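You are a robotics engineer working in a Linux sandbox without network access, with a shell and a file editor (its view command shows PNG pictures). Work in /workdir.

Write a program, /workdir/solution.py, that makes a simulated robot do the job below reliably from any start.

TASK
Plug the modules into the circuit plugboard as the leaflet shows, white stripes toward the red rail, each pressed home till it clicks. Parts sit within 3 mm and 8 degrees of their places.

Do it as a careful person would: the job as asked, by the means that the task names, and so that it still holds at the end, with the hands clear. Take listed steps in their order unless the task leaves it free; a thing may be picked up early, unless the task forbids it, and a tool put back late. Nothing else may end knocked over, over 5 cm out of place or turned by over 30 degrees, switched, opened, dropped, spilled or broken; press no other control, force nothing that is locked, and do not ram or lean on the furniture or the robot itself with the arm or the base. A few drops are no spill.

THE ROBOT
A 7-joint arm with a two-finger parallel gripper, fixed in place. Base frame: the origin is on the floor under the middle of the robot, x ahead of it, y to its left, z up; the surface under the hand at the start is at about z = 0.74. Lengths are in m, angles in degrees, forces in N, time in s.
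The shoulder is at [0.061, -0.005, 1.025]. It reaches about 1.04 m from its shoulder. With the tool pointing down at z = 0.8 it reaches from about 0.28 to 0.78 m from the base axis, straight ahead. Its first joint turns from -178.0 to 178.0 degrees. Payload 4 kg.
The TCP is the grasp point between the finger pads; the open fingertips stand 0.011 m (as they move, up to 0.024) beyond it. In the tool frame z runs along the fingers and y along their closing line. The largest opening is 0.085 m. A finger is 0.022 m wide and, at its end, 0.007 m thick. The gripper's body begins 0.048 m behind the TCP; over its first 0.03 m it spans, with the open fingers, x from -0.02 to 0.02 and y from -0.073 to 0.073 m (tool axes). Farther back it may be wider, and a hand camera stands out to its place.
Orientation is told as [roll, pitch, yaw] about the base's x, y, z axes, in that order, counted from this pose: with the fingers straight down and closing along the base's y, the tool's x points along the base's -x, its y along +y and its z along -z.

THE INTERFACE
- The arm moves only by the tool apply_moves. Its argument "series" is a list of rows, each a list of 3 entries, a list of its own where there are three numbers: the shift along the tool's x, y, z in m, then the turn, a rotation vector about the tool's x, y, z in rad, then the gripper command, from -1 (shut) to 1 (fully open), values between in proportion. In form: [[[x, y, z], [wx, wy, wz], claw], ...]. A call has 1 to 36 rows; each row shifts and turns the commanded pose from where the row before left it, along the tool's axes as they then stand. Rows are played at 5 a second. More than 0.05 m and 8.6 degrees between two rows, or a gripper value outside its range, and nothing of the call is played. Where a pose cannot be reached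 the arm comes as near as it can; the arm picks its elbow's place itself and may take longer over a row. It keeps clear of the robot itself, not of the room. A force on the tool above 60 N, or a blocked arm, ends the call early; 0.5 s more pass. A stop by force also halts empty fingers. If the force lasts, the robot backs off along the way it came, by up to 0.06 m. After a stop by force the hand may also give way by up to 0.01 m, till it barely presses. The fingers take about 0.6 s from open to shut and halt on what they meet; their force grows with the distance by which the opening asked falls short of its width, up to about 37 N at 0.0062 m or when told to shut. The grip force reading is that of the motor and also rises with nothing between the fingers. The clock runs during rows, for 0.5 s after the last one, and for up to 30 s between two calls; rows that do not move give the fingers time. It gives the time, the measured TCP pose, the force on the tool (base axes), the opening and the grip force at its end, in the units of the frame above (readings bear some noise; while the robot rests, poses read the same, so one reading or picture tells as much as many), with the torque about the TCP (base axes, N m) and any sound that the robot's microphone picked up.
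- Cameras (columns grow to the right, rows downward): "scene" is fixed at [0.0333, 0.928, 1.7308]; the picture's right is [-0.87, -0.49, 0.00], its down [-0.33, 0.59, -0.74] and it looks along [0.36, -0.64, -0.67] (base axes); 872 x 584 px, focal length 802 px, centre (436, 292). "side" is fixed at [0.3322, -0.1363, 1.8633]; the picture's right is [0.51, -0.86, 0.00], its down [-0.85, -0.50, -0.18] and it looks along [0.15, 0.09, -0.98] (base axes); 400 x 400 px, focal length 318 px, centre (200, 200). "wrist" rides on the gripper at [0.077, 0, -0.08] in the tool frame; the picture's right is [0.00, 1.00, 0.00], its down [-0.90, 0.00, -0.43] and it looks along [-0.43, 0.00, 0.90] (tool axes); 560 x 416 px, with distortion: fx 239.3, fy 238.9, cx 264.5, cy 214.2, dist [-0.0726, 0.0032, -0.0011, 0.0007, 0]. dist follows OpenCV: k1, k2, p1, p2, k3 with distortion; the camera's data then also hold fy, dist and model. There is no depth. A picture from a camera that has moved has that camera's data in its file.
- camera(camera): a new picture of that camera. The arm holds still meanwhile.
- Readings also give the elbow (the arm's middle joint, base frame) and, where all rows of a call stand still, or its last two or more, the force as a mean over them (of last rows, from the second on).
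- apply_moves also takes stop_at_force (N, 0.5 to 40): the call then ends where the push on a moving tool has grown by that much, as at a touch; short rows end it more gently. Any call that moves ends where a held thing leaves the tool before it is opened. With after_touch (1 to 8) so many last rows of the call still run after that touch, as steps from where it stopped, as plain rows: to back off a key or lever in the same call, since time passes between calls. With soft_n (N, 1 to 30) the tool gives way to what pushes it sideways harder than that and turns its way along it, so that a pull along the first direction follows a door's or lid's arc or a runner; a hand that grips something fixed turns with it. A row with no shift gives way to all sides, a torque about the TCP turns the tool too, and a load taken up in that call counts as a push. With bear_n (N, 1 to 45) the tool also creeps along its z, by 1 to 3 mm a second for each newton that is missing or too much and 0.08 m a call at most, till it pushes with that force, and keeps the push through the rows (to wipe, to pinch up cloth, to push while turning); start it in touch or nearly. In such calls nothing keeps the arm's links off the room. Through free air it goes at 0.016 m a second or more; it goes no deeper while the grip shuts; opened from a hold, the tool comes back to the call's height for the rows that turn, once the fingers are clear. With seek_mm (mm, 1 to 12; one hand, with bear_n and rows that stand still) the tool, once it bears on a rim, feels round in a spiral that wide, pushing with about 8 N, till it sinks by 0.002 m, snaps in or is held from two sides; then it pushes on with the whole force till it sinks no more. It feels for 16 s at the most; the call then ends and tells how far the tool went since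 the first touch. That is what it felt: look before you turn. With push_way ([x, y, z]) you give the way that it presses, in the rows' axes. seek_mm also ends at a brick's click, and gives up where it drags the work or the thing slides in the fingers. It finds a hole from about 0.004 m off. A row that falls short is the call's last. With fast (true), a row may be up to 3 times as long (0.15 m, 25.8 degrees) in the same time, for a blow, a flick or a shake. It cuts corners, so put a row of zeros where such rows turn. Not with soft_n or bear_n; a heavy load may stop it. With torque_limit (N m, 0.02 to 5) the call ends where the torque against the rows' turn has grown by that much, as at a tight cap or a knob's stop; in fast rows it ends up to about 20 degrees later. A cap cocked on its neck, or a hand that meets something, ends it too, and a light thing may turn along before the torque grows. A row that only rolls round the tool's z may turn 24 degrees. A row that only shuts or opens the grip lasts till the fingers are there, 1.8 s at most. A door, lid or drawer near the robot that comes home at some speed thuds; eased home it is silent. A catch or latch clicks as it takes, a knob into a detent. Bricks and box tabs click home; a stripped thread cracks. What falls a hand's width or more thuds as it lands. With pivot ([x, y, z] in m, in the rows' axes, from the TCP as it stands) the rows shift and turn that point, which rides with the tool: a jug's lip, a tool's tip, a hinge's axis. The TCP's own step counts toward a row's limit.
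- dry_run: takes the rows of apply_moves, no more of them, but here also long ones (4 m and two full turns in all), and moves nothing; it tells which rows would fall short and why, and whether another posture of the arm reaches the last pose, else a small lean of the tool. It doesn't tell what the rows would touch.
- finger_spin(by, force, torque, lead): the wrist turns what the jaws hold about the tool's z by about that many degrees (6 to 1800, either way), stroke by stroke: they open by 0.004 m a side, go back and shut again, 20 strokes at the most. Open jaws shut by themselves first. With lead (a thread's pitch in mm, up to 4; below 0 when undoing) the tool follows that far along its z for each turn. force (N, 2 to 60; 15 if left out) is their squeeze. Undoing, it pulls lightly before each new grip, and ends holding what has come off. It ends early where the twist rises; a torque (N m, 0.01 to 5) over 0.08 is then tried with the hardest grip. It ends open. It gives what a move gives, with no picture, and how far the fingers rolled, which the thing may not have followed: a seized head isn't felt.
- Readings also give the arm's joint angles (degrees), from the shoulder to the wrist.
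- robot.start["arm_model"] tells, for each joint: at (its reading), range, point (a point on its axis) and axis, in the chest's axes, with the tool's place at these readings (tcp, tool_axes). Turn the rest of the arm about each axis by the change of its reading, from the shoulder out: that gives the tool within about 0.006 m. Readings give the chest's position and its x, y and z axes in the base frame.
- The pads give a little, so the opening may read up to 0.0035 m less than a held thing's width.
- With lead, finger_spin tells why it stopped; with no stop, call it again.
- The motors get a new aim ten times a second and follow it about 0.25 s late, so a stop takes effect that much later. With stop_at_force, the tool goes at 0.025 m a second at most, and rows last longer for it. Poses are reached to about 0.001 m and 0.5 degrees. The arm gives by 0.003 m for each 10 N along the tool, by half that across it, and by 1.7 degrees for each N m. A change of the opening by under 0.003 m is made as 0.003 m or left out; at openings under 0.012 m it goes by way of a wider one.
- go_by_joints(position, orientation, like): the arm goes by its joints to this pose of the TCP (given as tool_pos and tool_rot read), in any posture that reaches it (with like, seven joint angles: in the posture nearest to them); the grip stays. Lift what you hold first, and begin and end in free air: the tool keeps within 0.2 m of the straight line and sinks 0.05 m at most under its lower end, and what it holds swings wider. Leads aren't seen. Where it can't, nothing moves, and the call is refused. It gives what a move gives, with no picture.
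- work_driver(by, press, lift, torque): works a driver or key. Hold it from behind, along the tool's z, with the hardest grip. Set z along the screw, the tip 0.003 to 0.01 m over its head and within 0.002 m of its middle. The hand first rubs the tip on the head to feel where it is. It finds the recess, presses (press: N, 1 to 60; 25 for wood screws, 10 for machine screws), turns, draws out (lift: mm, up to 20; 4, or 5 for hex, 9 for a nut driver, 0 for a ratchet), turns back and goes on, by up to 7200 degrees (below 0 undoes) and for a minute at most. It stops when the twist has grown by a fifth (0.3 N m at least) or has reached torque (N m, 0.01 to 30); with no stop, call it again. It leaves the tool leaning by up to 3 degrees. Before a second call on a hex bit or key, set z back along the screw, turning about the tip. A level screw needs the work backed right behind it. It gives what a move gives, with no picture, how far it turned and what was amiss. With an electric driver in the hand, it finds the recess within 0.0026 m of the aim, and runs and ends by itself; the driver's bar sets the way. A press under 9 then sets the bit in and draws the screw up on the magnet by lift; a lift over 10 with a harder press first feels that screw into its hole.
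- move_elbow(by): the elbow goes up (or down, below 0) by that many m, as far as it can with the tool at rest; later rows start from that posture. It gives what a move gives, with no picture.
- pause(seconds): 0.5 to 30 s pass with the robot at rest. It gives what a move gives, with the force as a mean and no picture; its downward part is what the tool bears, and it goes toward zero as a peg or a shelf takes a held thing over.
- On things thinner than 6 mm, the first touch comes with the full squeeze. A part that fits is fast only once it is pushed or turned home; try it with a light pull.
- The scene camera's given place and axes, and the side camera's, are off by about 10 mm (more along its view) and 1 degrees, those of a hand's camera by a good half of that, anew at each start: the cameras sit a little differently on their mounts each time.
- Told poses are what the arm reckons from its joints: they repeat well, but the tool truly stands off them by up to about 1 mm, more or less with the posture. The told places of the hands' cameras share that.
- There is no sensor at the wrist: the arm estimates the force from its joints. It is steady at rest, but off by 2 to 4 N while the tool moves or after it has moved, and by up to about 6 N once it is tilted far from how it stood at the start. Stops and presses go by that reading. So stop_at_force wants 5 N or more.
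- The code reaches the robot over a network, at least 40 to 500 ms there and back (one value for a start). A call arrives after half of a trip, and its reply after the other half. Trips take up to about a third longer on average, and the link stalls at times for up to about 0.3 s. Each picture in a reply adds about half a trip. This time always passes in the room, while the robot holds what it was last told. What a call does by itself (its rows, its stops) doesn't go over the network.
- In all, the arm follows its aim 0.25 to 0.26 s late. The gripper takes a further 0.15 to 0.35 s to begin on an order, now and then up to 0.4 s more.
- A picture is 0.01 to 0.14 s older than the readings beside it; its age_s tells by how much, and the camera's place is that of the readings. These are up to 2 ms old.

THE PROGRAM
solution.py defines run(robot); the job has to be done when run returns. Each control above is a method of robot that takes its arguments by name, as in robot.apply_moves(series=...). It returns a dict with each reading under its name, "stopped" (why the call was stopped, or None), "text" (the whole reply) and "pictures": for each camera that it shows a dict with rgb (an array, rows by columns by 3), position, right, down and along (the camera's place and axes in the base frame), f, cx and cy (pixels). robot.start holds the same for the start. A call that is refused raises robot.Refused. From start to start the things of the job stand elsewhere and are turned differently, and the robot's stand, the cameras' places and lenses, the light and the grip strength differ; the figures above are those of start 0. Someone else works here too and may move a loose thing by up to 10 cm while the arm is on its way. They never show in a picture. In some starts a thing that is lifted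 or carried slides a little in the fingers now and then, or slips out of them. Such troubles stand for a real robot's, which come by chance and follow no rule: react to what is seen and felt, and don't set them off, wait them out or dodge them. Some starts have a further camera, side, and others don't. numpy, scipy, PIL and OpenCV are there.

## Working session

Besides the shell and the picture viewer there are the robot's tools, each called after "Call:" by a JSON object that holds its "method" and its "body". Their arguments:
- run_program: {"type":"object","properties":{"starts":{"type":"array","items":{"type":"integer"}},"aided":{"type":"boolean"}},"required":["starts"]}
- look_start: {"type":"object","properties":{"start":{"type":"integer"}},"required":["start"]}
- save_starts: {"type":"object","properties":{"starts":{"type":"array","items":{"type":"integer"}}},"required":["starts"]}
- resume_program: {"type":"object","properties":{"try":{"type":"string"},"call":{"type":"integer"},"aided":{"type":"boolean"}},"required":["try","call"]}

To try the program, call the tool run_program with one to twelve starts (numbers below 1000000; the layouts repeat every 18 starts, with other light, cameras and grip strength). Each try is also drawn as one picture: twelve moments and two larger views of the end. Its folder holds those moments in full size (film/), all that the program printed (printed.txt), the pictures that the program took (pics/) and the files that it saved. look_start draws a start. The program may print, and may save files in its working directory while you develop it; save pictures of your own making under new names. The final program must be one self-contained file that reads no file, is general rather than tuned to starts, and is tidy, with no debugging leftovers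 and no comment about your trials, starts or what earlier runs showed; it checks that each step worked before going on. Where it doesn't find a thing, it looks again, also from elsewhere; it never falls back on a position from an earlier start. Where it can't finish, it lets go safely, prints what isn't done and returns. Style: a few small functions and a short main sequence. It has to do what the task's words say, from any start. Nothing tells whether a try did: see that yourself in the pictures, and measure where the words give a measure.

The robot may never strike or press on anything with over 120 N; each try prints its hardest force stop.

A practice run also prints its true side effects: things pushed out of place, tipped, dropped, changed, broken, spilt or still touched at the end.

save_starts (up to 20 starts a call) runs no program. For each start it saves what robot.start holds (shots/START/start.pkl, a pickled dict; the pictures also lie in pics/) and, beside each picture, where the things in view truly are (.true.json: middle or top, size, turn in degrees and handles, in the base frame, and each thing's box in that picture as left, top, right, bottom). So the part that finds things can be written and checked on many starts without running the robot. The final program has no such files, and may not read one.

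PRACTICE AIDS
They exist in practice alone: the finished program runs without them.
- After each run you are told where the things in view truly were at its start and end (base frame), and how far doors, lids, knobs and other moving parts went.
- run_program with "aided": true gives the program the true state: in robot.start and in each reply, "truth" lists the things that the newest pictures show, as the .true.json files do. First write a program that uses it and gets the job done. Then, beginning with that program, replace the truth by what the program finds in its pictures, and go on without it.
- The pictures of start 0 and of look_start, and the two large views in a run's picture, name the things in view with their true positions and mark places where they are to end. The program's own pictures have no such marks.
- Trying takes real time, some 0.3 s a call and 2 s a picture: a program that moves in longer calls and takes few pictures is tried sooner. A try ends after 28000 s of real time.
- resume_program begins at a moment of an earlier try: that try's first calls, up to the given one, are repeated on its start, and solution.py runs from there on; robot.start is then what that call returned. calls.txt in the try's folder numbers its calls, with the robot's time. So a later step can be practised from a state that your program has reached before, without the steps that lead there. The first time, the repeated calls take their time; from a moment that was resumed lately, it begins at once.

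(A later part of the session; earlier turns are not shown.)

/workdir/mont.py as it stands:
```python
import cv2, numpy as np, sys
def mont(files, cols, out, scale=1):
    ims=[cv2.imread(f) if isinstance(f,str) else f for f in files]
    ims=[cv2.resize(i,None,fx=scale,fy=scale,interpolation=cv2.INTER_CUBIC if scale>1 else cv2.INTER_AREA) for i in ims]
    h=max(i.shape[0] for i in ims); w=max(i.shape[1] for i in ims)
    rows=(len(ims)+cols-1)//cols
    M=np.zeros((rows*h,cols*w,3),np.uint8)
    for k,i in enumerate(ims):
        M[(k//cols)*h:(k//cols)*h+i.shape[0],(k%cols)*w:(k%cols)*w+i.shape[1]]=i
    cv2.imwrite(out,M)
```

View /workdir/v/a.png

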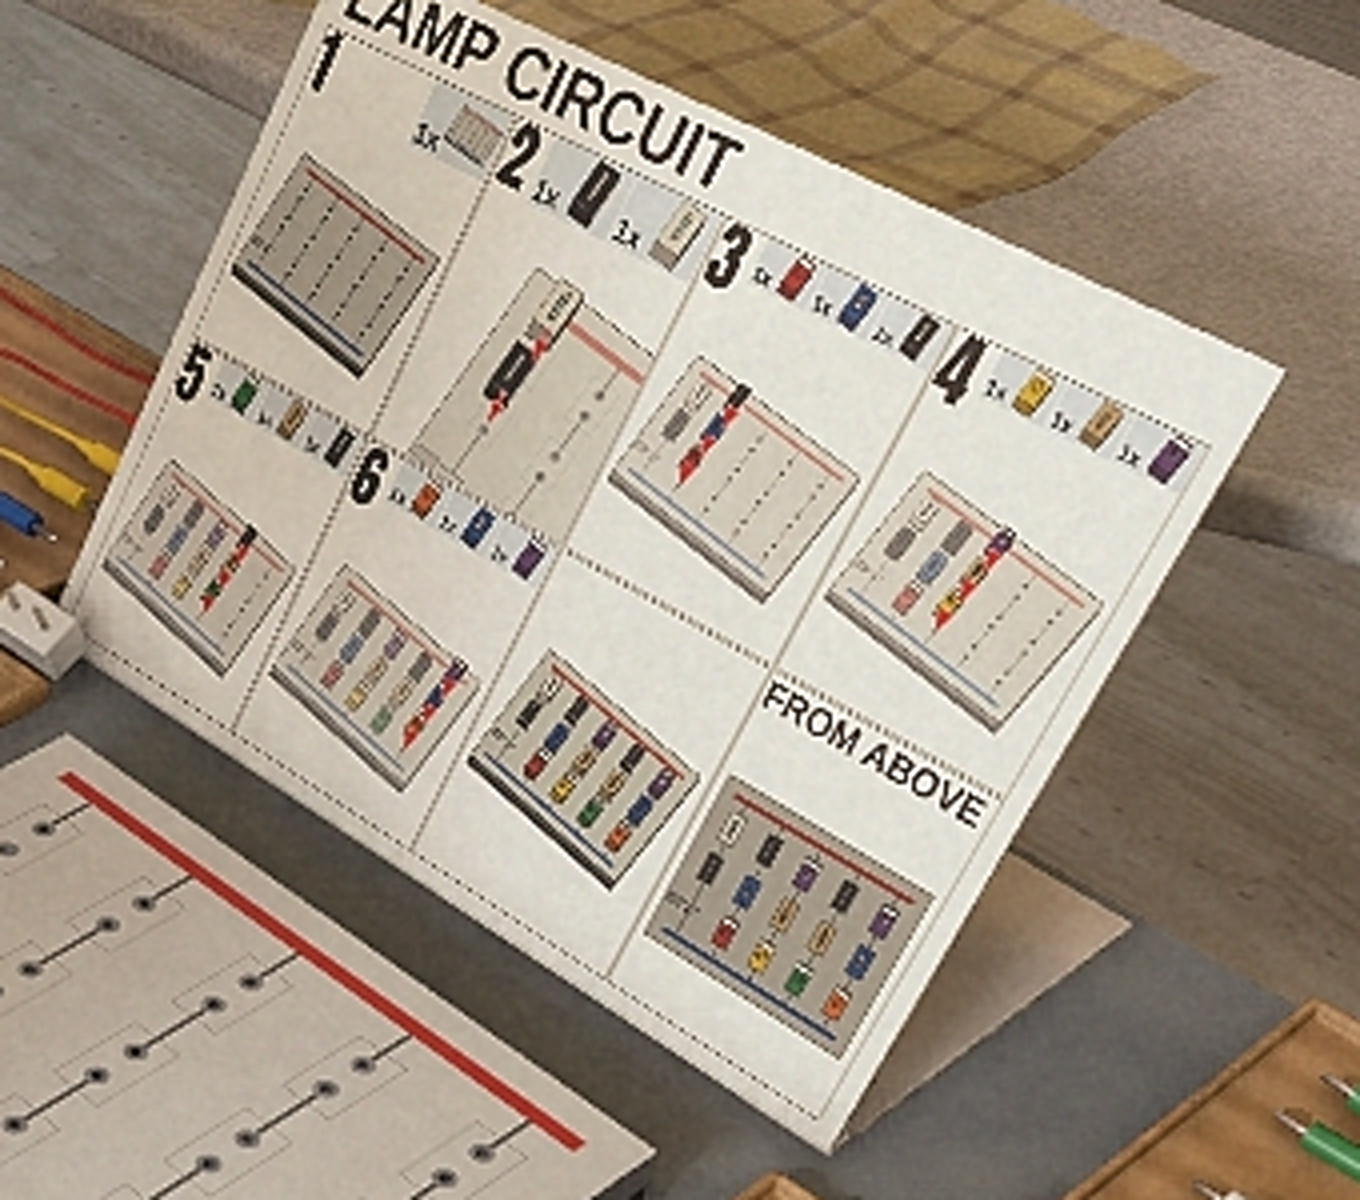

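```bash
cd /workdir; python3 - <<'E'
import json,pickle,glob
for i in range(11,22):
    s=pickle.load(open(f'/workdir/shots/{i}/start.pkl','rb'))
    print(i,s['tool_pos'],list(s['pictures']))
    T={}
    for f in glob.glob(f'/workdir/shots/{i}/pics/*.true.json'):
        for t in json.load(open(f))['things']:
            if 'tilt' not in t: print('   ODD',t); continue
            T[(t['name'],tuple(t['centre']))]=t
    print('   ','; '.join(f"{t['name'].replace(' module','').replace(' resistor','')} {t['centre'][0]},{t['centre'][1]},{t['centre'][2]} y{t['yaw']:.0f} t{t['tilt']}" for k,t in sorted(T.items()) if t['tilt']!=0 or abs(t['yaw']+90)>6 or 'plug' in t['name']), len([k for k in T if k[0].endswith('module')]))
E
python3 -c "
from mont import mont
mont([f'shots/{i}/pics/000_scene.png' for i in (5,6,7,9,10,11)],2,'v/b.png')
"
```

```text
11 [0.3234, -0.3287, 1.0552] ['scene', 'wrist', 'side']
   ODD {'name': 'sandwich press switch', 'centre': [0.52, -0.659, 0.928], 'handles': [[0.52, -0.657, 0.921]], 'moves': 'turns', 'axis': [-1.0, 0.0, 0.0], 'pivot': [0.52, -0.661, 0.928], 'now': -7.0, 'shut_open': [-7.0, 7.0], 'box': [20, 316, 40, 336]}
   ODD {'name': 'sandwich press switch', 'centre': [0.52, -0.659, 0.928], 'handles': [[0.52, -0.657, 0.921]], 'moves': 'turns', 'axis': [-1.0, 0.0, 0.0], 'pivot': [0.52, -0.661, 0.928], 'now': -7.0, 'shut_open': [-7.0, 7.0]}
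   ODD {'name': 'sandwich press switch', 'centre': [0.52, -0.659, 0.928], 'handles': [[0.52, -0.657, 0.921]], 'moves': 'turns', 'axis': [-1.0, 0.0, 0.0], 'pivot': [0.52, -0.661, 0.928], 'now': -7.0, 'shut_open': [-7.0, 7.0], 'box': [591, 57, 598, 67]}
    beige 0.494,-0.126,0.762 y-91 t90; beige 0.645,0.527,0.76 y90 t108; blue 0.491,0.499,0.764 y106 t0; circuit plugboard 0.609,0.105,0.755 y-179 t0; green lamp 0.581,-0.095,0.751 y-63 t90; link 0.612,-0.367,0.76 y-90 t82; red lamp 0.755,0.36,0.768 y67 t7 14
12 [0.4755, 0.3025, 1.0013] ['scene', 'wrist', 'side']
    beige 0.51,-0.268,0.756 y120 t90; beige 0.61,0.692,0.758 y14 t159; blue 0.433,0.597,0.751 y158 t90; circuit plugboard 0.596,0.186,0.755 y-176 t0; green lamp 0.626,-0.33,0.751 y90 t90; link 0.56,-0.032,0.756 y93 t90; link 0.743,-0.04,0.757 y84 t62; orange lamp 0.582,0.378,0.767 y80 t0 14
13 [0.402, 0.3259, 0.9956] ['scene', 'wrist', 'side']
    beige 0.505,-0.055,0.758 y-162 t159; beige 0.711,0.567,0.751 y23 t90; circuit plugboard 0.676,0.052,0.755 y-91 t0; fuse 0.609,0.274,0.756 y-154 t90; green lamp 0.672,-0.396,0.752 y-100 t94; link 0.653,-0.135,0.759 y90 t73; link 0.836,-0.181,0.759 y-6 t148 14
14 [0.4517, 0.3022, 1.0281] ['scene', 'wrist', 'side']
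    beige 0.396,-0.368,0.751 y-114 t90; beige 0.684,0.525,0.758 y-43 t159; circuit plugboard 0.606,-0.006,0.755 y-10 t0; diode 0.408,0.44,0.751 y81 t90; green lamp 0.675,-0.45,0.752 y-123 t94; link 0.577,-0.19,0.764 y18 t5; red lamp 0.571,0.226,0.768 y170 t4 14
15 [0.3267, -0.3233, 1.0857] ['scene', 'wrist', 'side']
   ODD {'name': 'sandwich press switch', 'centre': [0.52, -0.659, 0.928], 'handles': [[0.52, -0.657, 0.921]], 'moves': 'turns', 'axis': [-1.0, 0.0, 0.0], 'pivot': [0.52, -0.661, 0.928], 'now': -7.0, 'shut_open': [-7.0, 7.0], 'box': [31, 298, 49, 316]}
   ODD {'name': 'sandwich press switch', 'centre': [0.52, -0.659, 0.928], 'handles': [[0.52, -0.657, 0.921]], 'moves': 'turns', 'axis': [-1.0, 0.0, 0.0], 'pivot': [0.52, -0.661, 0.928], 'now': -7.0, 'shut_open': [-7.0, 7.0]}
   ODD {'name': 'sandwich press switch', 'centre': [0.52, -0.659, 0.928], 'handles': [[0.52, -0.657, 0.921]], 'moves': 'turns', 'axis': [-1.0, 0.0, 0.0], 'pivot': [0.52, -0.661, 0.928], 'now': -7.0, 'shut_open': [-7.0, 7.0], 'box': [629, 19, 638, 30]}
    beige 0.45,-0.111,0.751 y15 t90; beige 0.543,0.567,0.751 y147 t90; circuit plugboard 0.66,0.063,0.755 y-89 t0; diode 0.385,0.533,0.758 y75 t161; diode 0.466,-0.344,0.762 y179 t90; green lamp 0.571,-0.118,0.762 y-90 t104; orange lamp 0.557,0.253,0.762 y-104 t0; red lamp 0.671,0.5,0.768 y-164 t5 14
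16 [0.3988, -0.2291, 1.0969] ['scene', 'wrist', 'side']
    beige 0.525,-0.285,0.766 y90 t0; beige 0.685,0.45,0.751 y159 t90; circuit plugboard 0.615,-0.011,0.755 y-90 t0; diode 0.379,0.405,0.758 y76 t161; fuse 0.781,0.183,0.758 y174 t131; green lamp 0.566,-0.236,0.767 y82 t0; link 0.634,-0.468,0.761 y-90 t82; orange lamp 0.606,0.405,0.759 y90 t62 14
17 [0.4589, 0.084, 1.0871] ['scene', 'wrist', 'side']
    beige 0.524,-0.13,0.762 y168 t90; beige 0.645,0.564,0.751 y59 t90; circuit plugboard 0.691,0.067,0.755 y-90 t0; diode 0.474,-0.327,0.751 y-174 t90; diode 0.474,0.491,0.751 y103 t90; fuse 0.682,0.507,0.76 y90 t78; green lamp 0.636,-0.375,0.762 y-89 t90; link 0.805,-0.13,0.762 y-177 t90; orange lamp 0.62,0.275,0.767 y110 t0; red lamp 0.802,0.28,0.76 y180 t92 14
18 [0.4702, 0.2728, 1.0371] ['scene', 'wrist', 'side']
    beige 0.514,-0.212,0.752 y85 t95; beige 0.668,0.406,0.764 y112 t0; blue 0.476,0.393,0.764 y174 t0; circuit plugboard 0.622,-0.017,0.755 y-88 t0; green lamp 0.595,-0.415,0.769 y90 t0; link 0.568,-0.205,0.759 y172 t59; link 0.605,-0.471,0.756 y-96 t90; orange lamp 0.631,0.483,0.751 y48 t90; red lamp 0.778,0.239,0.755 y0 t83 14
19 [0.3585, -0.2872, 1.0879] ['scene', 'wrist', 'side']
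    beige 0.376,-0.216,0.751 y-176 t90; beige 0.669,0.413,0.762 y-90 t90; blue 0.497,0.399,0.765 y-10 t5; circuit plugboard 0.615,-0.04,0.755 y-91 t0; fuse 0.785,0.188,0.758 y-1 t155; green lamp 0.577,-0.49,0.752 y-88 t96; link 0.776,-0.306,0.76 y180 t105 14
20 [0.5429, -0.0128, 0.9953] ['scene', 'wrist', 'side']
    beige 0.442,-0.42,0.751 y169 t90; beige 0.65,0.417,0.766 y89 t0; blue 0.489,-0.359,0.751 y101 t90; circuit plugboard 0.683,0.024,0.755 y-95 t0; diode 0.568,0.47,0.756 y100 t90; green lamp 0.606,-0.415,0.767 y58 t0; link 0.655,-0.15,0.759 y150 t90; link 0.827,-0.264,0.752 y-4 t95; orange lamp 0.678,0.468,0.76 y89 t84; red lamp 0.635,0.237,0.76 y-92 t87 14
21 [0.467, -0.2781, 1.0516] ['scene', 'wrist', 'side']
    beige 0.457,-0.17,0.751 y65 t90; beige 0.698,0.491,0.758 y-111 t159; circuit plugboard 0.678,0.012,0.755 y-95 t0; diode 0.551,0.448,0.762 y89 t90; green lamp 0.658,-0.419,0.761 y90 t80; link 0.843,-0.254,0.758 y180 t167 14
```

View /workdir/v/b.png

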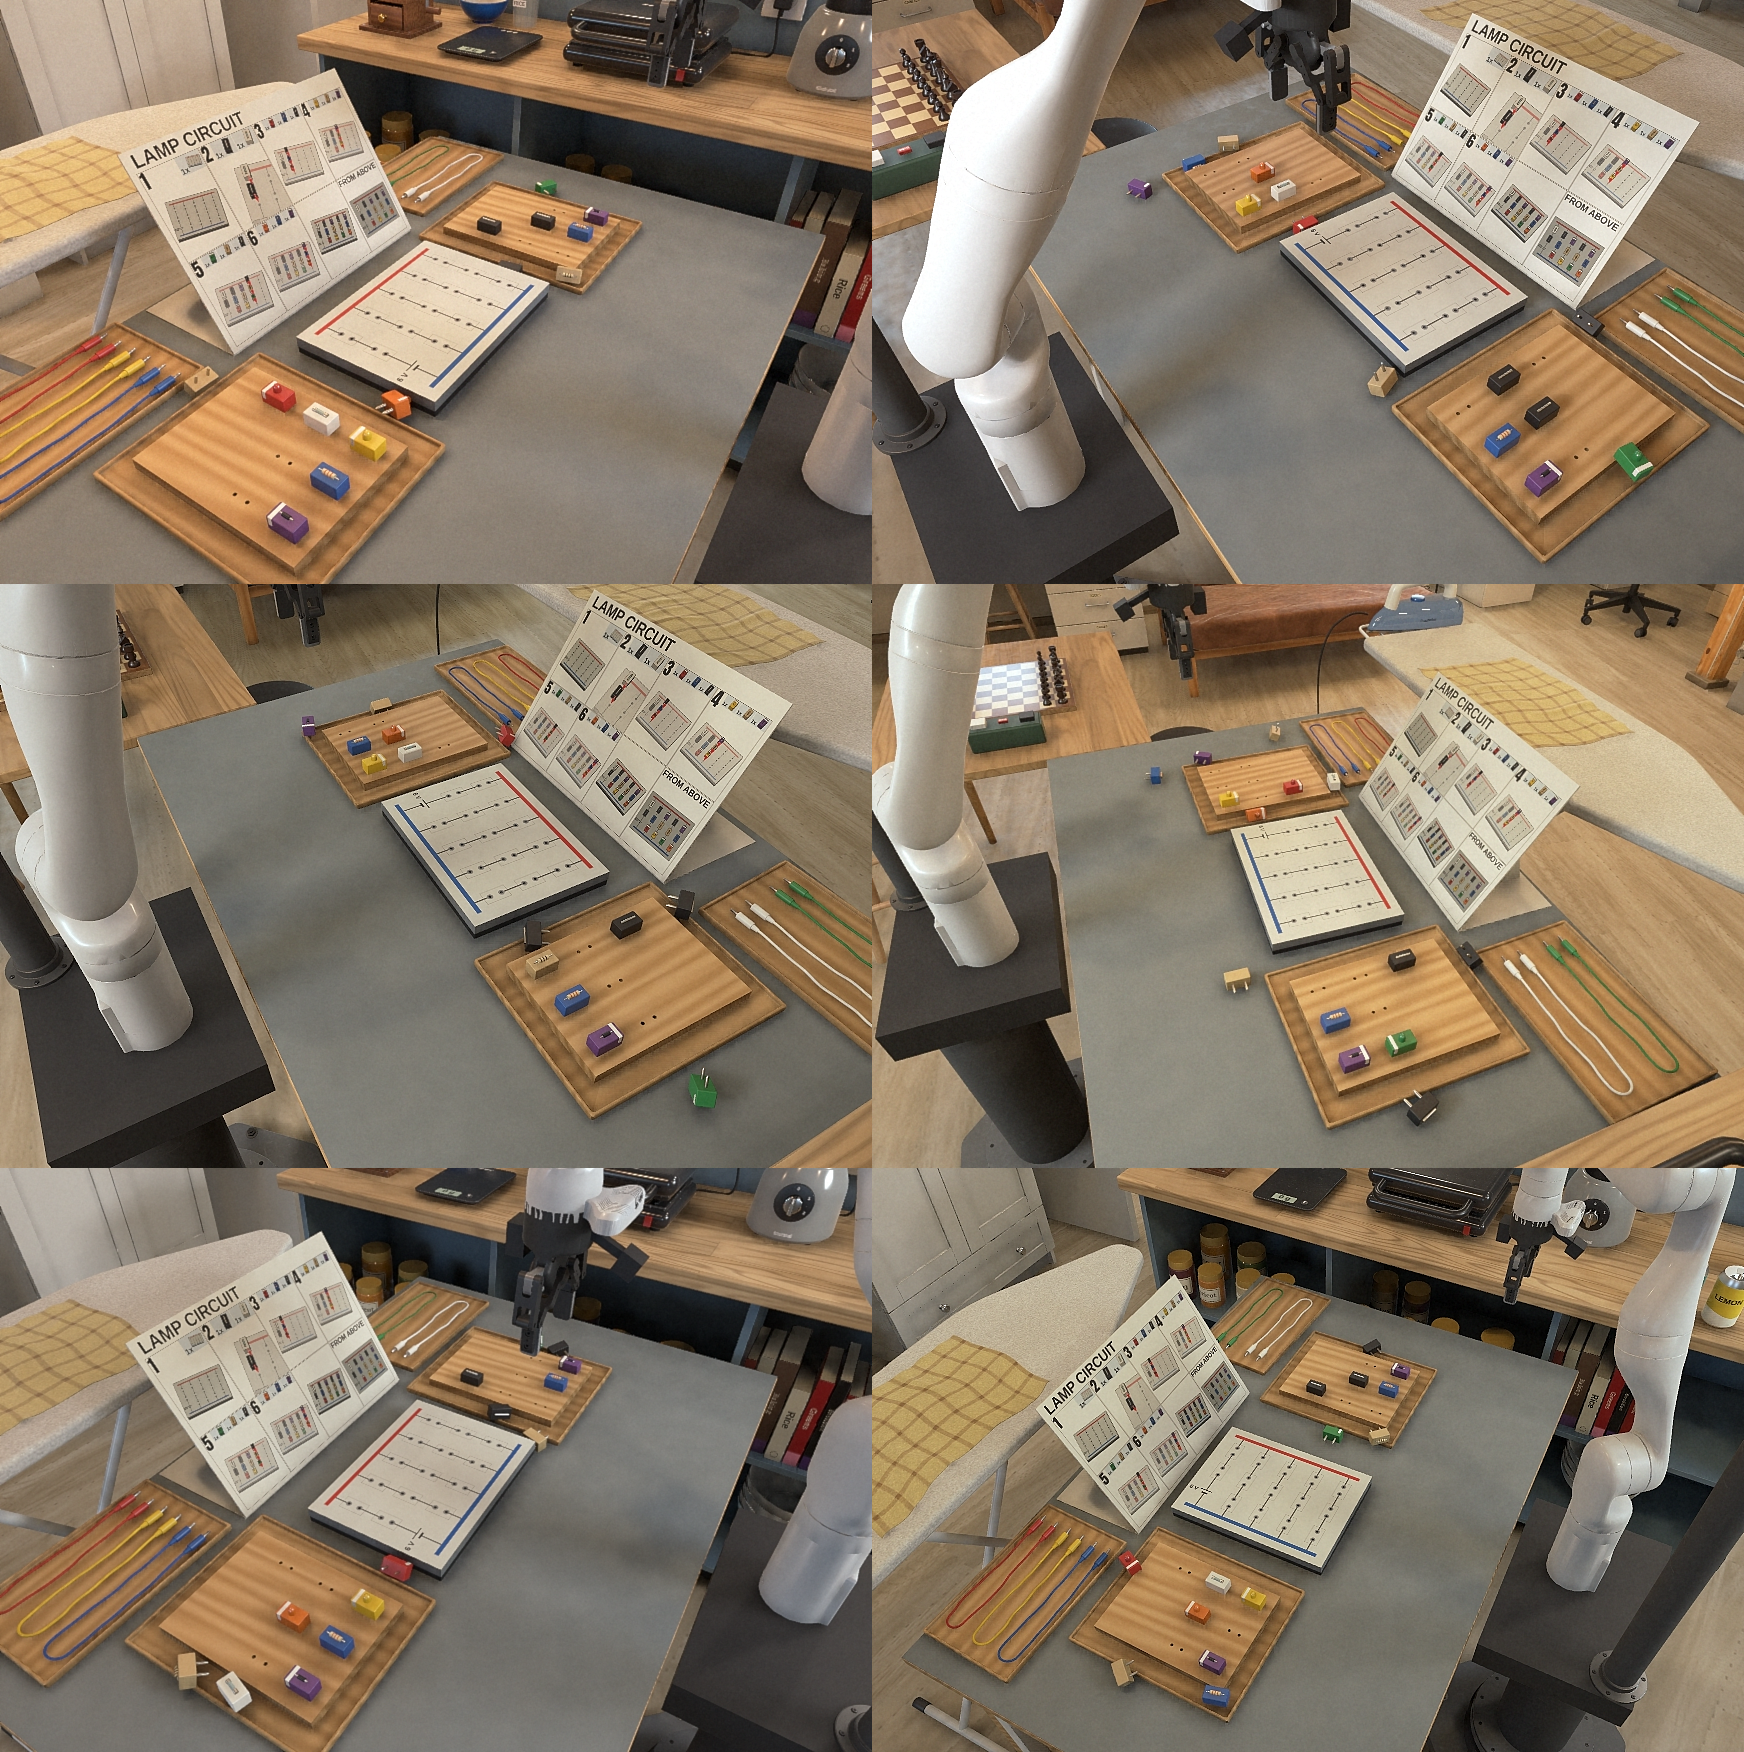

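```bash
cd /workdir; cat > geo.py <<'E'
import numpy as np, cv2, json, glob, pickle
def proj(c,P):
    P=np.atleast_2d(P)-np.array(c['position'])
    x=P@np.array(c['right']);y=P@np.array(c['down']);z=P@np.array(c['along'])
    x=x/z;y=y/z
    if 'dist' in c:
        k1,k2,p1,p2,k3=c['dist'];r2=x*x+y*y
        g=1+k1*r2+k2*r2*r2+k3*r2**3
        x,y=x*g+2*p1*x*y+p2*(r2+2*x*x),y*g+p1*(r2+2*y*y)+2*p2*x*y
    return np.stack([c['f']*x+c['cx'],c.get('fy',c['f'])*y+c['cy']],1)
def truth(i):
    T={}
    for f in glob.glob(f'/workdir/shots/{i}/pics/*.true.json'):
        for t in json.load(open(f))['things']:
            if 'tilt' in t: T[(t['name'],tuple(t['centre']))]=t
    return list(T.values())
def start(i): return pickle.load(open(f'/workdir/shots/{i}/start.pkl','rb'))
E
python3 - <<'E'
from geo import *
from mont import mont
ims=[]
for i in range(18):
    s=start(i);c=s['pictures']['scene']
    b=[t for t in truth(i) if 'plug' in t['name']][0]
    x0=b['centre'][0]+0.165;y0=b['centre'][1]
    u=np.linspace(.33,-.33,620);v=np.linspace(.40,-.03,400)
    U,V=np.meshgrid(u,v)
    P=np.stack([x0+V*np.sin(.45),y0+U,0.74+V*np.cos(.45)],-1).reshape(-1,3)
    p=proj(c,P).reshape(400,620,2).astype(np.float32)
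    im=cv2.remap(c['rgb'],p[...,0],p[...,1],cv2.INTER_CUBIC)[...,::-1].copy()
    cv2.putText(im,str(i),(5,25),0,1,(0,0,255),2)
    ims.append(im)
mont(ims[:9],3,'v/a.png');mont(ims[9:],3,'v/b.png')
E
```

```text
(no output)
```

View /workdir/v/a.png

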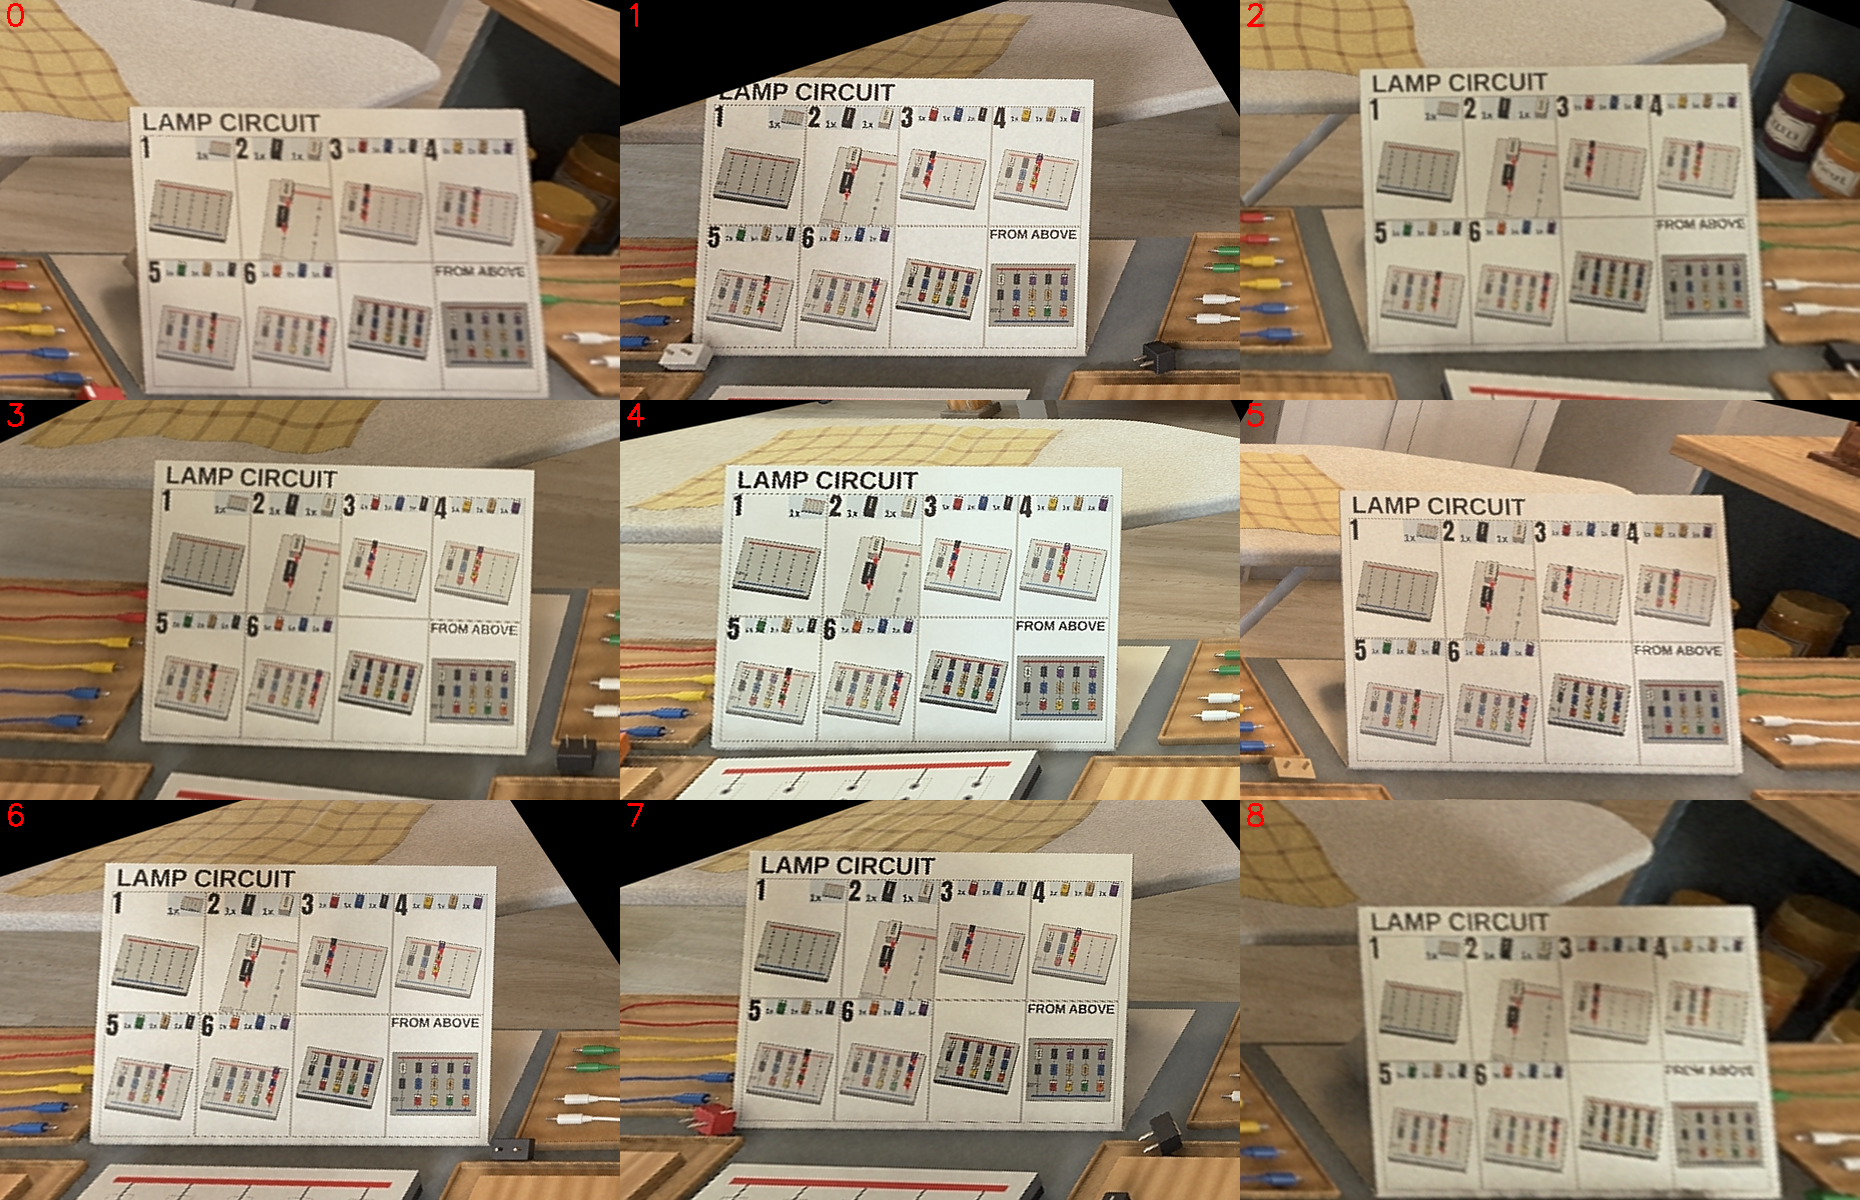

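```bash
cd /workdir; python3 - <<'E'
import cv2
im=cv2.imread('v/b.png')
from mont import mont
mont([im[r*400+60:r*400+400,c*620+60:c*620+620] for r in range(3) for c in range(3)],3,'v/a.png',0.85)
E
cat > mv.py <<'E'
import numpy as np
from scipy.spatial.transform import Rotation as Rot
DOWN=np.diag([-1.,1,-1])
def pose_of(r):
    T=np.eye(4);T[:3,:3]=Rot.from_euler('xyz',r['tool_rot'],degrees=True).as_matrix()@DOWN;T[:3,3]=r['tool_pos'];return T
def mk(p,yaw=0,tilt=0,roll=0):
    T=np.eye(4);T[:3,:3]=Rot.from_euler('z',yaw,degrees=True).as_matrix()@DOWN@Rot.from_euler('yx',[tilt,roll],degrees=True).as_matrix();T[:3,3]=p;return T
def rows(A,B,g,step=0.04,turn=8):
    w=Rot.from_matrix(A[:3,:3].T@B[:3,:3]).as_rotvec();d=B[:3,3]-A[:3,3]
    n=int(max(1,np.ceil(np.linalg.norm(d)/step),np.ceil(np.degrees(np.linalg.norm(w))/turn)))
    out=[]
    for k in range(n):
        R=A[:3,:3]@Rot.from_rotvec(w*k/n).as_matrix()
        out.append([(R.T@d/n).tolist(),(w/n).tolist(),g])
    return out
class Arm:
    def __init__(s,robot): s.robot=robot;s.r=robot.start;s.g=1.0
    def T(s): return pose_of(s.r)
    def go(s,B,g=None,step=0.04,turn=8,**kw):
        if g is not None: s.g=g
        rs=rows(s.T(),B,s.g,step,turn)
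        for i in range(0,len(rs),36): s.r=s.robot.apply_moves(series=rs[i:i+36],**kw)
        T=s.T()
        print('go err mm',np.round((T[:3,3]-B[:3,3])*1e3,1),'deg',np.round(np.degrees(Rot.from_matrix(T[:3,:3].T@B[:3,:3]).magnitude()),2),s.r['stopped'],s.r['joint angles'],'F',s.r['ft_force'],'gap',s.r['finger_gap'],'t',s.r['time_s'],list(s.r['pictures']))
        return s.r
    def pic(s,c='wrist'): return s.robot.camera(camera=c)
E
cat mv.py > solution.py; cat >> solution.py <<'E'
def run(robot):
    a=Arm(robot)
    r=a.go(mk([0.55,0,0.98],0,0));print(r['text']);print(r.keys())
    r=a.pic();print(r['text'],r.keys())
    a.go(mk([0.60,0,0.92],30,0));a.pic()
    a.go(mk([0.62,0.02,0.90],90,0));a.pic();a.pic('scene')
    a.go(mk([0.62,0.08,0.88],90,20));a.pic();a.pic('scene')
    a.go(mk([0.62,-0.05,0.90],90,-20));a.pic()
    a.go(mk([0.55,0.0,0.93],170,0));a.pic();a.pic('scene')
    a.go(mk([0.55,0.3,0.93],180,0));a.pic()
    a.go(mk([0.55,0.23,0.83],180,0));a.pic()
    a.go(mk([0.53,0.36,0.83],180,0));a.pic();a.pic('scene')
    a.go(mk([0.63,0.45,0.83],150,0));a.pic()
    a.go(mk([0.55,0.4,0.86],90,0));a.pic();a.pic('scene')
    a.go(mk([0.55,0.4,0.86],90,0),g=-0.1);a.pic();a.pic('scene')
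    a.go(mk([0.55,0.4,0.86],90,0),g=-1);a.pic();a.pic('scene')
    a.go(mk([0.55,0.0,0.95],90,0),g=1)
    a.go(mk([0.55,-0.22,0.83],90,0));a.pic()
    a.go(mk([0.55,-0.37,0.84],130,0));a.pic()
    a.go(mk([0.55,-0.3,0.95],160,0));a.pic()
    print(robot.dry_run(series=[[[0.5,0,0],[0,0,0],1]]))
E
```

```text
(no output)
```

View /workdir/v/a.png

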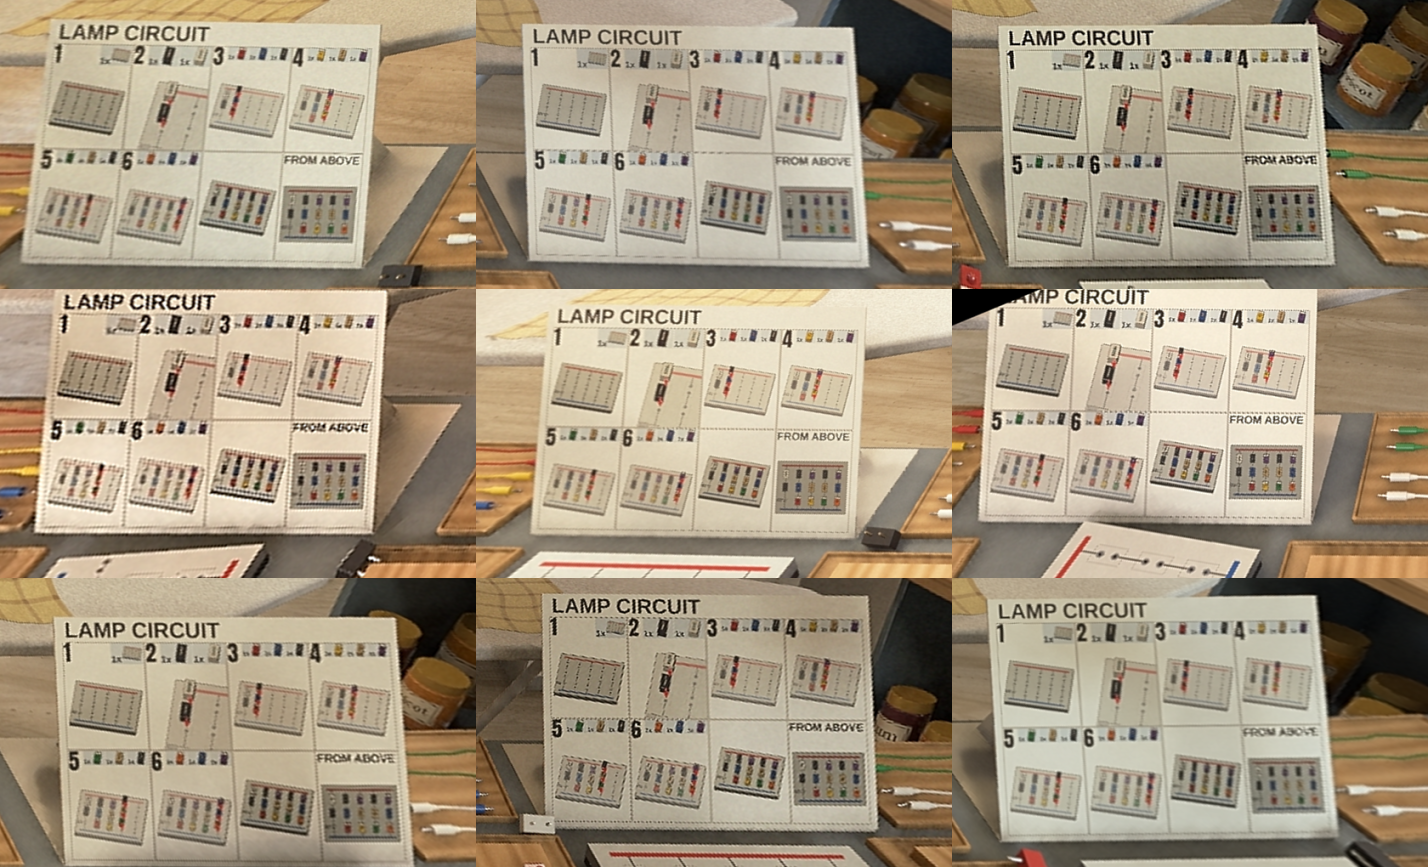

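Call:
{"method": "run_program", "body": {"starts": [0]}}

```text
start 0: the program ran to its end; ended at 38 s after 41 calls; force stops 0; side effects: none; picture: runs/003_start0/film.png
truly, at the start (base frame, m): circuit plugboard middle [0.622, -0.017, 0.755], turned -88.0 degrees; fuse module middle [0.595, 0.225, 0.766], turned -90.0 degrees; link module middle [0.595, -0.35, 0.765], turned -90.0 degrees; link module middle [0.568, -0.205, 0.759], turned 172.0 degrees; blue resistor module middle [0.476, 0.393, 0.764], turned 174.0 degrees; red lamp module middle [0.778, 0.239, 0.755], turned 0.0 degrees; diode module middle [0.525, 0.355, 0.766], turned -90.0 degrees; beige resistor module middle [0.514, -0.212, 0.752], turned 85.0 degrees; yellow lamp module middle [0.525, 0.225, 0.769], turned -90.0 degrees; link module middle [0.605, -0.471, 0.756], turned -96.0 degrees; beige resistor module middle [0.668, 0.406, 0.764], turned 112.0 degrees; green lamp module middle [0.595, -0.415, 0.769], turned 90.0 degrees; diode module middle [0.525, -0.415, 0.766], turned -90.0 degrees; blue resistor module middle [0.525, -0.35, 0.766], turned -90.0 degrees; orange lamp module middle [0.631, 0.483, 0.751], turned 48.0 degrees; right module tray middle [0.615, -0.35, 0.75], turned -90.0 degrees
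truly, at the end (base frame, m): circuit plugboard middle [0.622, -0.017, 0.755], turned -88.0 degrees; fuse module middle [0.595, 0.225, 0.766], turned -90.0 degrees; link module middle [0.595, -0.35, 0.765], turned -90.0 degrees; link module middle [0.568, -0.205, 0.759], turned 172.0 degrees; blue resistor module middle [0.476, 0.393, 0.764], turned 174.0 degrees; red lamp module middle [0.778, 0.239, 0.755], turned 0.0 degrees; diode module middle [0.525, 0.355, 0.766], turned -90.0 degrees; beige resistor module middle [0.514, -0.212, 0.752], turned 85.0 degrees; yellow lamp module middle [0.525, 0.225, 0.769], turned -90.0 degrees; link module middle [0.605, -0.471, 0.756], turned -96.0 degrees; beige resistor module middle [0.668, 0.406, 0.764], turned 112.0 degrees; green lamp module middle [0.595, -0.415, 0.769], turned 90.0 degrees; diode module middle [0.525, -0.415, 0.766], turned -90.0 degrees; blue resistor module middle [0.525, -0.35, 0.766], turned -90.0 degrees; orange lamp module middle [0.631, 0.483, 0.751], turned 48.0 degrees; right module tray middle [0.615, -0.35, 0.75], turned -90.0 degrees
 a turn about the tool's z of", 'chest position', 'chest axes', 'pictures'])
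taken dict_keys(['stopped', 'text', 'taken', 'pictures'])
go err mm [ 0.4 -0.  -0.4] deg 0.22 None [9.0, 37.6, 16.5, 77.7, -11.1, 66.4, -141.4] F [0.7, -1.1, 0.7] gap 0.0851 t 3.8 []
go err mm [-0.4  1.   0. ] deg 0.2 None [2.5, 40.9, 0.8, 74.2, -0.3, 65.0, -91.8] F [-0.6, -0.9, 1.2] gap 0.0851 t 6.8 []
go err mm [ 0.5 -1.1  0.4] deg 0.28 None [23.5, 47.1, 10.5, 69.7, 12.6, 69.7, -111.0] F [-0.5, -2.6, -0.7] gap 0.0851 t 8.2 []
go err mm [ 0.2  0.8 -0.9] deg 0.39 None [-19.6, 45.4, -7.8, 69.8, -14.9, 70.9, -70.2] F [1.6, 1.5, 0.5] gap 0.0851 t 10.4 []
go err mm [-0.1  0.1 -0.5] deg 0.17 None [-13.1, 32.2, -20.7, 87.4, 12.2, 62.5, -20.3] F [1.8, -0.8, 0.1] gap 0.0851 t 13.3 []
go err mm [ 0.3  0.7 -0.8] deg 0.42 None [20.3, 43.8, -23.1, 66.5, 16.7, 73.1, -42.6] F [0.8, -2.1, 0.4] gap 0.0851 t 15.7 []
go err mm [0.2 0.5 0.2] deg 0.51 None [12.7, 45.8, -21.5, 83.1, 18.2, 54.3, -38.9] F [0.5, 0.0, -0.5] gap 0.0851 t 17.1 []
go err mm [-0.1 -1.3 -1.1] deg 0.1 None [27.1, 51.6, -20.7, 70.4, 18.3, 61.1, -49.3] F [0.0, -1.5, -0.7] gap 0.0851 t 19.4 []
go err mm [-0.6 -0.6 -0.3] deg 0.41 None [38.0, 80.3, -12.2, 2.2, 12.1, 97.6, -68.1] F [1.0, -0.1, -0.5] gap 0.0851 t 21.8 []
go err mm [0.  1.8 0.2] deg 0.37 None [38.6, 53.2, -1.5, 56.7, 1.3, 69.8, -130.3] F [2.7, 0.0, -0.4] gap 0.0851 t 24.9 []
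go err mm [-0.7  0.4  0.3] deg 0.14 None [38.5, 53.4, -1.6, 56.5, 1.3, 70.4, -129.8] F [2.6, 1.8, -0.3] gap 0.0388 t 26.5 []
go err mm [ 0.7  0.  -0.8] deg 0.17 None [38.4, 53.5, -1.6, 56.3, 1.3, 70.4, -129.7] F [1.3, -0.6, 1.1] gap 0.0 t 28.0 []
go err mm [-1.6 -0.4  0.8] deg 0.14 None [-1.6, 29.0, -2.1, 86.1, 1.0, 64.9, -90.7] F [1.0, -0.6, 0.3] gap 0.0851 t 31.0 []
go err mm [0.2 0.6 1.6] deg 0.14 None [-24.6, 43.1, -0.7, 84.4, 0.7, 52.4, -66.4] F [-0.1, -0.7, -1.1] gap 0.0851 t 33.7 []
go err mm [-0.8 -0.3 -0.3] deg 0.3 None [-42.8, 52.4, -11.9, 63.9, 10.2, 64.5, -18.8] F [0.7, -0.4, 0.4] gap 0.0851 t 35.7 []
go err mm [ 1.3 -0.7  0.4] deg 0.65 None [-40.6, 42.4, -19.1, 64.0, 13.4, 76.0, 2.5] F [0.6, -0.4, -0.4] gap 0.0851 t 38.0 []
{'stopped': None, 'text': 'would fall short: row 1 (row 1: joint 4 at its end (1 is at the shoulder); short by 0.376 m and 0.0 degrees; no clear posture reaches the last pose from here)', 'would fall short': 'row 1 (row 1: joint 4 at its end (1 is at the shoulder); short by 0.376 m and 0.0 degrees; no clear posture reaches the last pose from here)', 'pictures': {}}
```

```bash
cd /workdir; ls runs/003_start0 runs/003_start0/pics | tr '\n' ' '; head -30 runs/003_start0/printed.txt | cut -c1-400; python3 -c "
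from mont import mont;import glob
f=sorted(glob.glob('runs/003_start0/pics/*wrist.png'));print(len(f))
mont(f[1:10],3,'v/a.png')
mont(f[10:],3,'v/b.png')
"
```

```text
runs/003_start0: calls.txt film film.png pics printed.txt solution.py  runs/003_start0/pics: 000_scene.json 000_scene.png 000_side.json 000_side.png 000_wrist.json 000_wrist.png 002_wrist.json 002_wrist.png 004_wrist.json 004_wrist.png 007_wrist.json 007_wrist.png 008_scene.json 008_scene.png 010_wrist.json 010_wrist.png 011_scene.json 011_scene.png 013_wrist.json 013_wrist.png 015_wrist.json 015_wrist.png 016_scene.json 016_scene.png 018_wrist.json 018_wrist.png 020_wrist.json 020_wrist.png 023_wrist.json 023_wrist.png 024_scene.json 024_scene.png 026_wrist.json 026_wrist.png 029_wrist.json 029_wrist.png 030_scene.json 030_scene.png 032_wrist.json 032_wrist.png 033_scene.json 033_scene.png 035_wrist.json 035_wrist.png 036_scene.json 036_scene.png 040_wrist.json 040_wrist.png 042_wrist.json 042_wrist.png 044_wrist.json 044_wrist.png go err mm [-0.5 -0.6  0.4] deg 0.0 None [15.3, 28.4, 24.6, 83.3, -12.1, 70.9, -169.4] F [0.9, 0.6, 0.7] gap 0.0851 t 2.3 []
time_s: 2.3
tool_pos: [0.5495, -0.0006, 0.9804]
tool_rot: [0.0, 0.0, 0.0]
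ft_force: [0.9, 0.6, 0.7]
ft_torque: [-0.14, 0.09, 0.02]
finger_gap: 0.0851
grip_force: 0.1
joint angles: [15.3, 28.4, 24.6, 83.3, -12.1, 70.9, -169.4]
elbow: [0.257, 0.048, 1.394]
joints allow a turn about the tool's z of: [50.0, -360.0]
chest position: [-0.0, 0.0, 1.0249]
chest axes: [[1.0, 0.0, 0.0], [0.0, 1.0, 0.0], [0.0, 0.0, 1.0]]
dict_keys(['stopped', 'text', 'time_s', 'tool_pos', 'tool_rot', 'ft_force', 'ft_torque', 'finger_gap', 'grip_force', 'joint angles', 'elbow', "joints allow a turn about the tool's z of", 'chest position', 'chest axes', 'pictures'])
taken dict_keys(['stopped', 'text', 'taken', 'pictures'])
go err mm [ 0.4 -0.  -0.4] deg 0.22 None [9.0, 37.6, 16.5, 77.7, -11.1, 66.4, -141.4] F [0.7, -1.1, 0.7] gap 0.0851 t 3.8 []
go err mm [-0.4  1.   0. ] deg 0.2 None [2.5, 40.9, 0.8, 74.2, -0.3, 65.0, -91.8] F [-0.6, -0.9, 1.2] gap 0.0851 t 6.8 []
go err mm [ 0.5 -1.1  0.4] deg 0.28 None [23.5, 47.1, 10.5, 69.7, 12.6, 69.7, -111.0] F [-0.5, -2.6, -0.7] gap 0.0851 t 8.2 []
go err mm [ 0.2  0.8 -0.9] deg 0.39 None [-19.6, 45.4, -7.8, 69.8, -14.9, 70.9, -70.2] F [1.6, 1.5, 0.5] gap 0.0851 t 10.4 []
go err mm [-0.1  0.1 -0.5] deg 0.17 None [-13.1, 32.2, -20.7, 87.4, 12.2, 62.5, -20.3] F [1.8, -0.8, 0.1] gap 0.0851 t 13.3 []
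go err mm [ 0.3  0.7 -0.8] deg 0.42 None [20.3, 43.8, -23.1, 66.5, 16.7, 73.1, -42.6] F [0.8, -2.1, 0.4] gap 0.0851 t 15.7 []
go err mm [0.2 0.5 0.2] deg 0.51 None [12.7, 45.8, -21.5, 83.1, 18.2, 54.3, -38.9] F [0.5, 0.0, -0.5] gap 0.0851 t 17.1 []
go err mm [-0.1 -1.3 -1.1] deg 0.1 None [27.1, 51.6, -20.7, 70.4, 18.3, 61.1, -49.3] F [0.0, -1.5, -0.7] gap 0.0851 t 19.4 []
go err mm [-0.6 -0.6 -0.3] deg 0.41 None [38.0, 80.3, -12.2, 2.2, 12.1, 97.6, -68.1] F [1.0, -0.1, -0.5] gap 0.0851 t 21.8 []
go err mm [0.  1.8 0.2] deg 0.37 None [38.6, 53.2, -1.5, 56.7, 1.3, 69.8, -130.3] F [2.7, 0.0, -0.4] gap 0.0851 t 24.9 []
go err mm [-0.7  0.4  0.3] deg 0.14 None [38.5, 53.4, -1.6, 56.5, 1.3, 70.4, -129.8] F [2.6, 1.8, -0.3] gap 0.0388 t 26.5 []
go err mm [ 0.7  0.  -0.8] deg 0.17 None [38.4, 53.5, -1.6, 56.3, 1.3, 70.4, -129.7] F [1.3, -0.6, 1.1] gap 0.0 t 28.0 []
go err mm [-1.6 -0.4  0.8] deg 0.14 None [-1.6, 29.0, -2.1, 86.1, 1.0, 64.9, -90.7] F [1.0, -0.6, 0.3] gap 0.0851 t 31.0 []
go err mm [0.2 0.6 1.6] deg 0.14 None [-24.6, 43.1, -0.7, 84.4, 0.7, 52.4, -66.4] F [-0.1, -0.7, -1.1] gap 0.0851 t 33.7 []
go err mm [-0.8 -0.3 -0.3] deg 0.3 None [-42.8, 52.4, -11.9, 63.9, 10.2, 64.5, -18.8] F [0.7, -0.4, 0.4] gap 0.0851 t 35.7 []
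17
```

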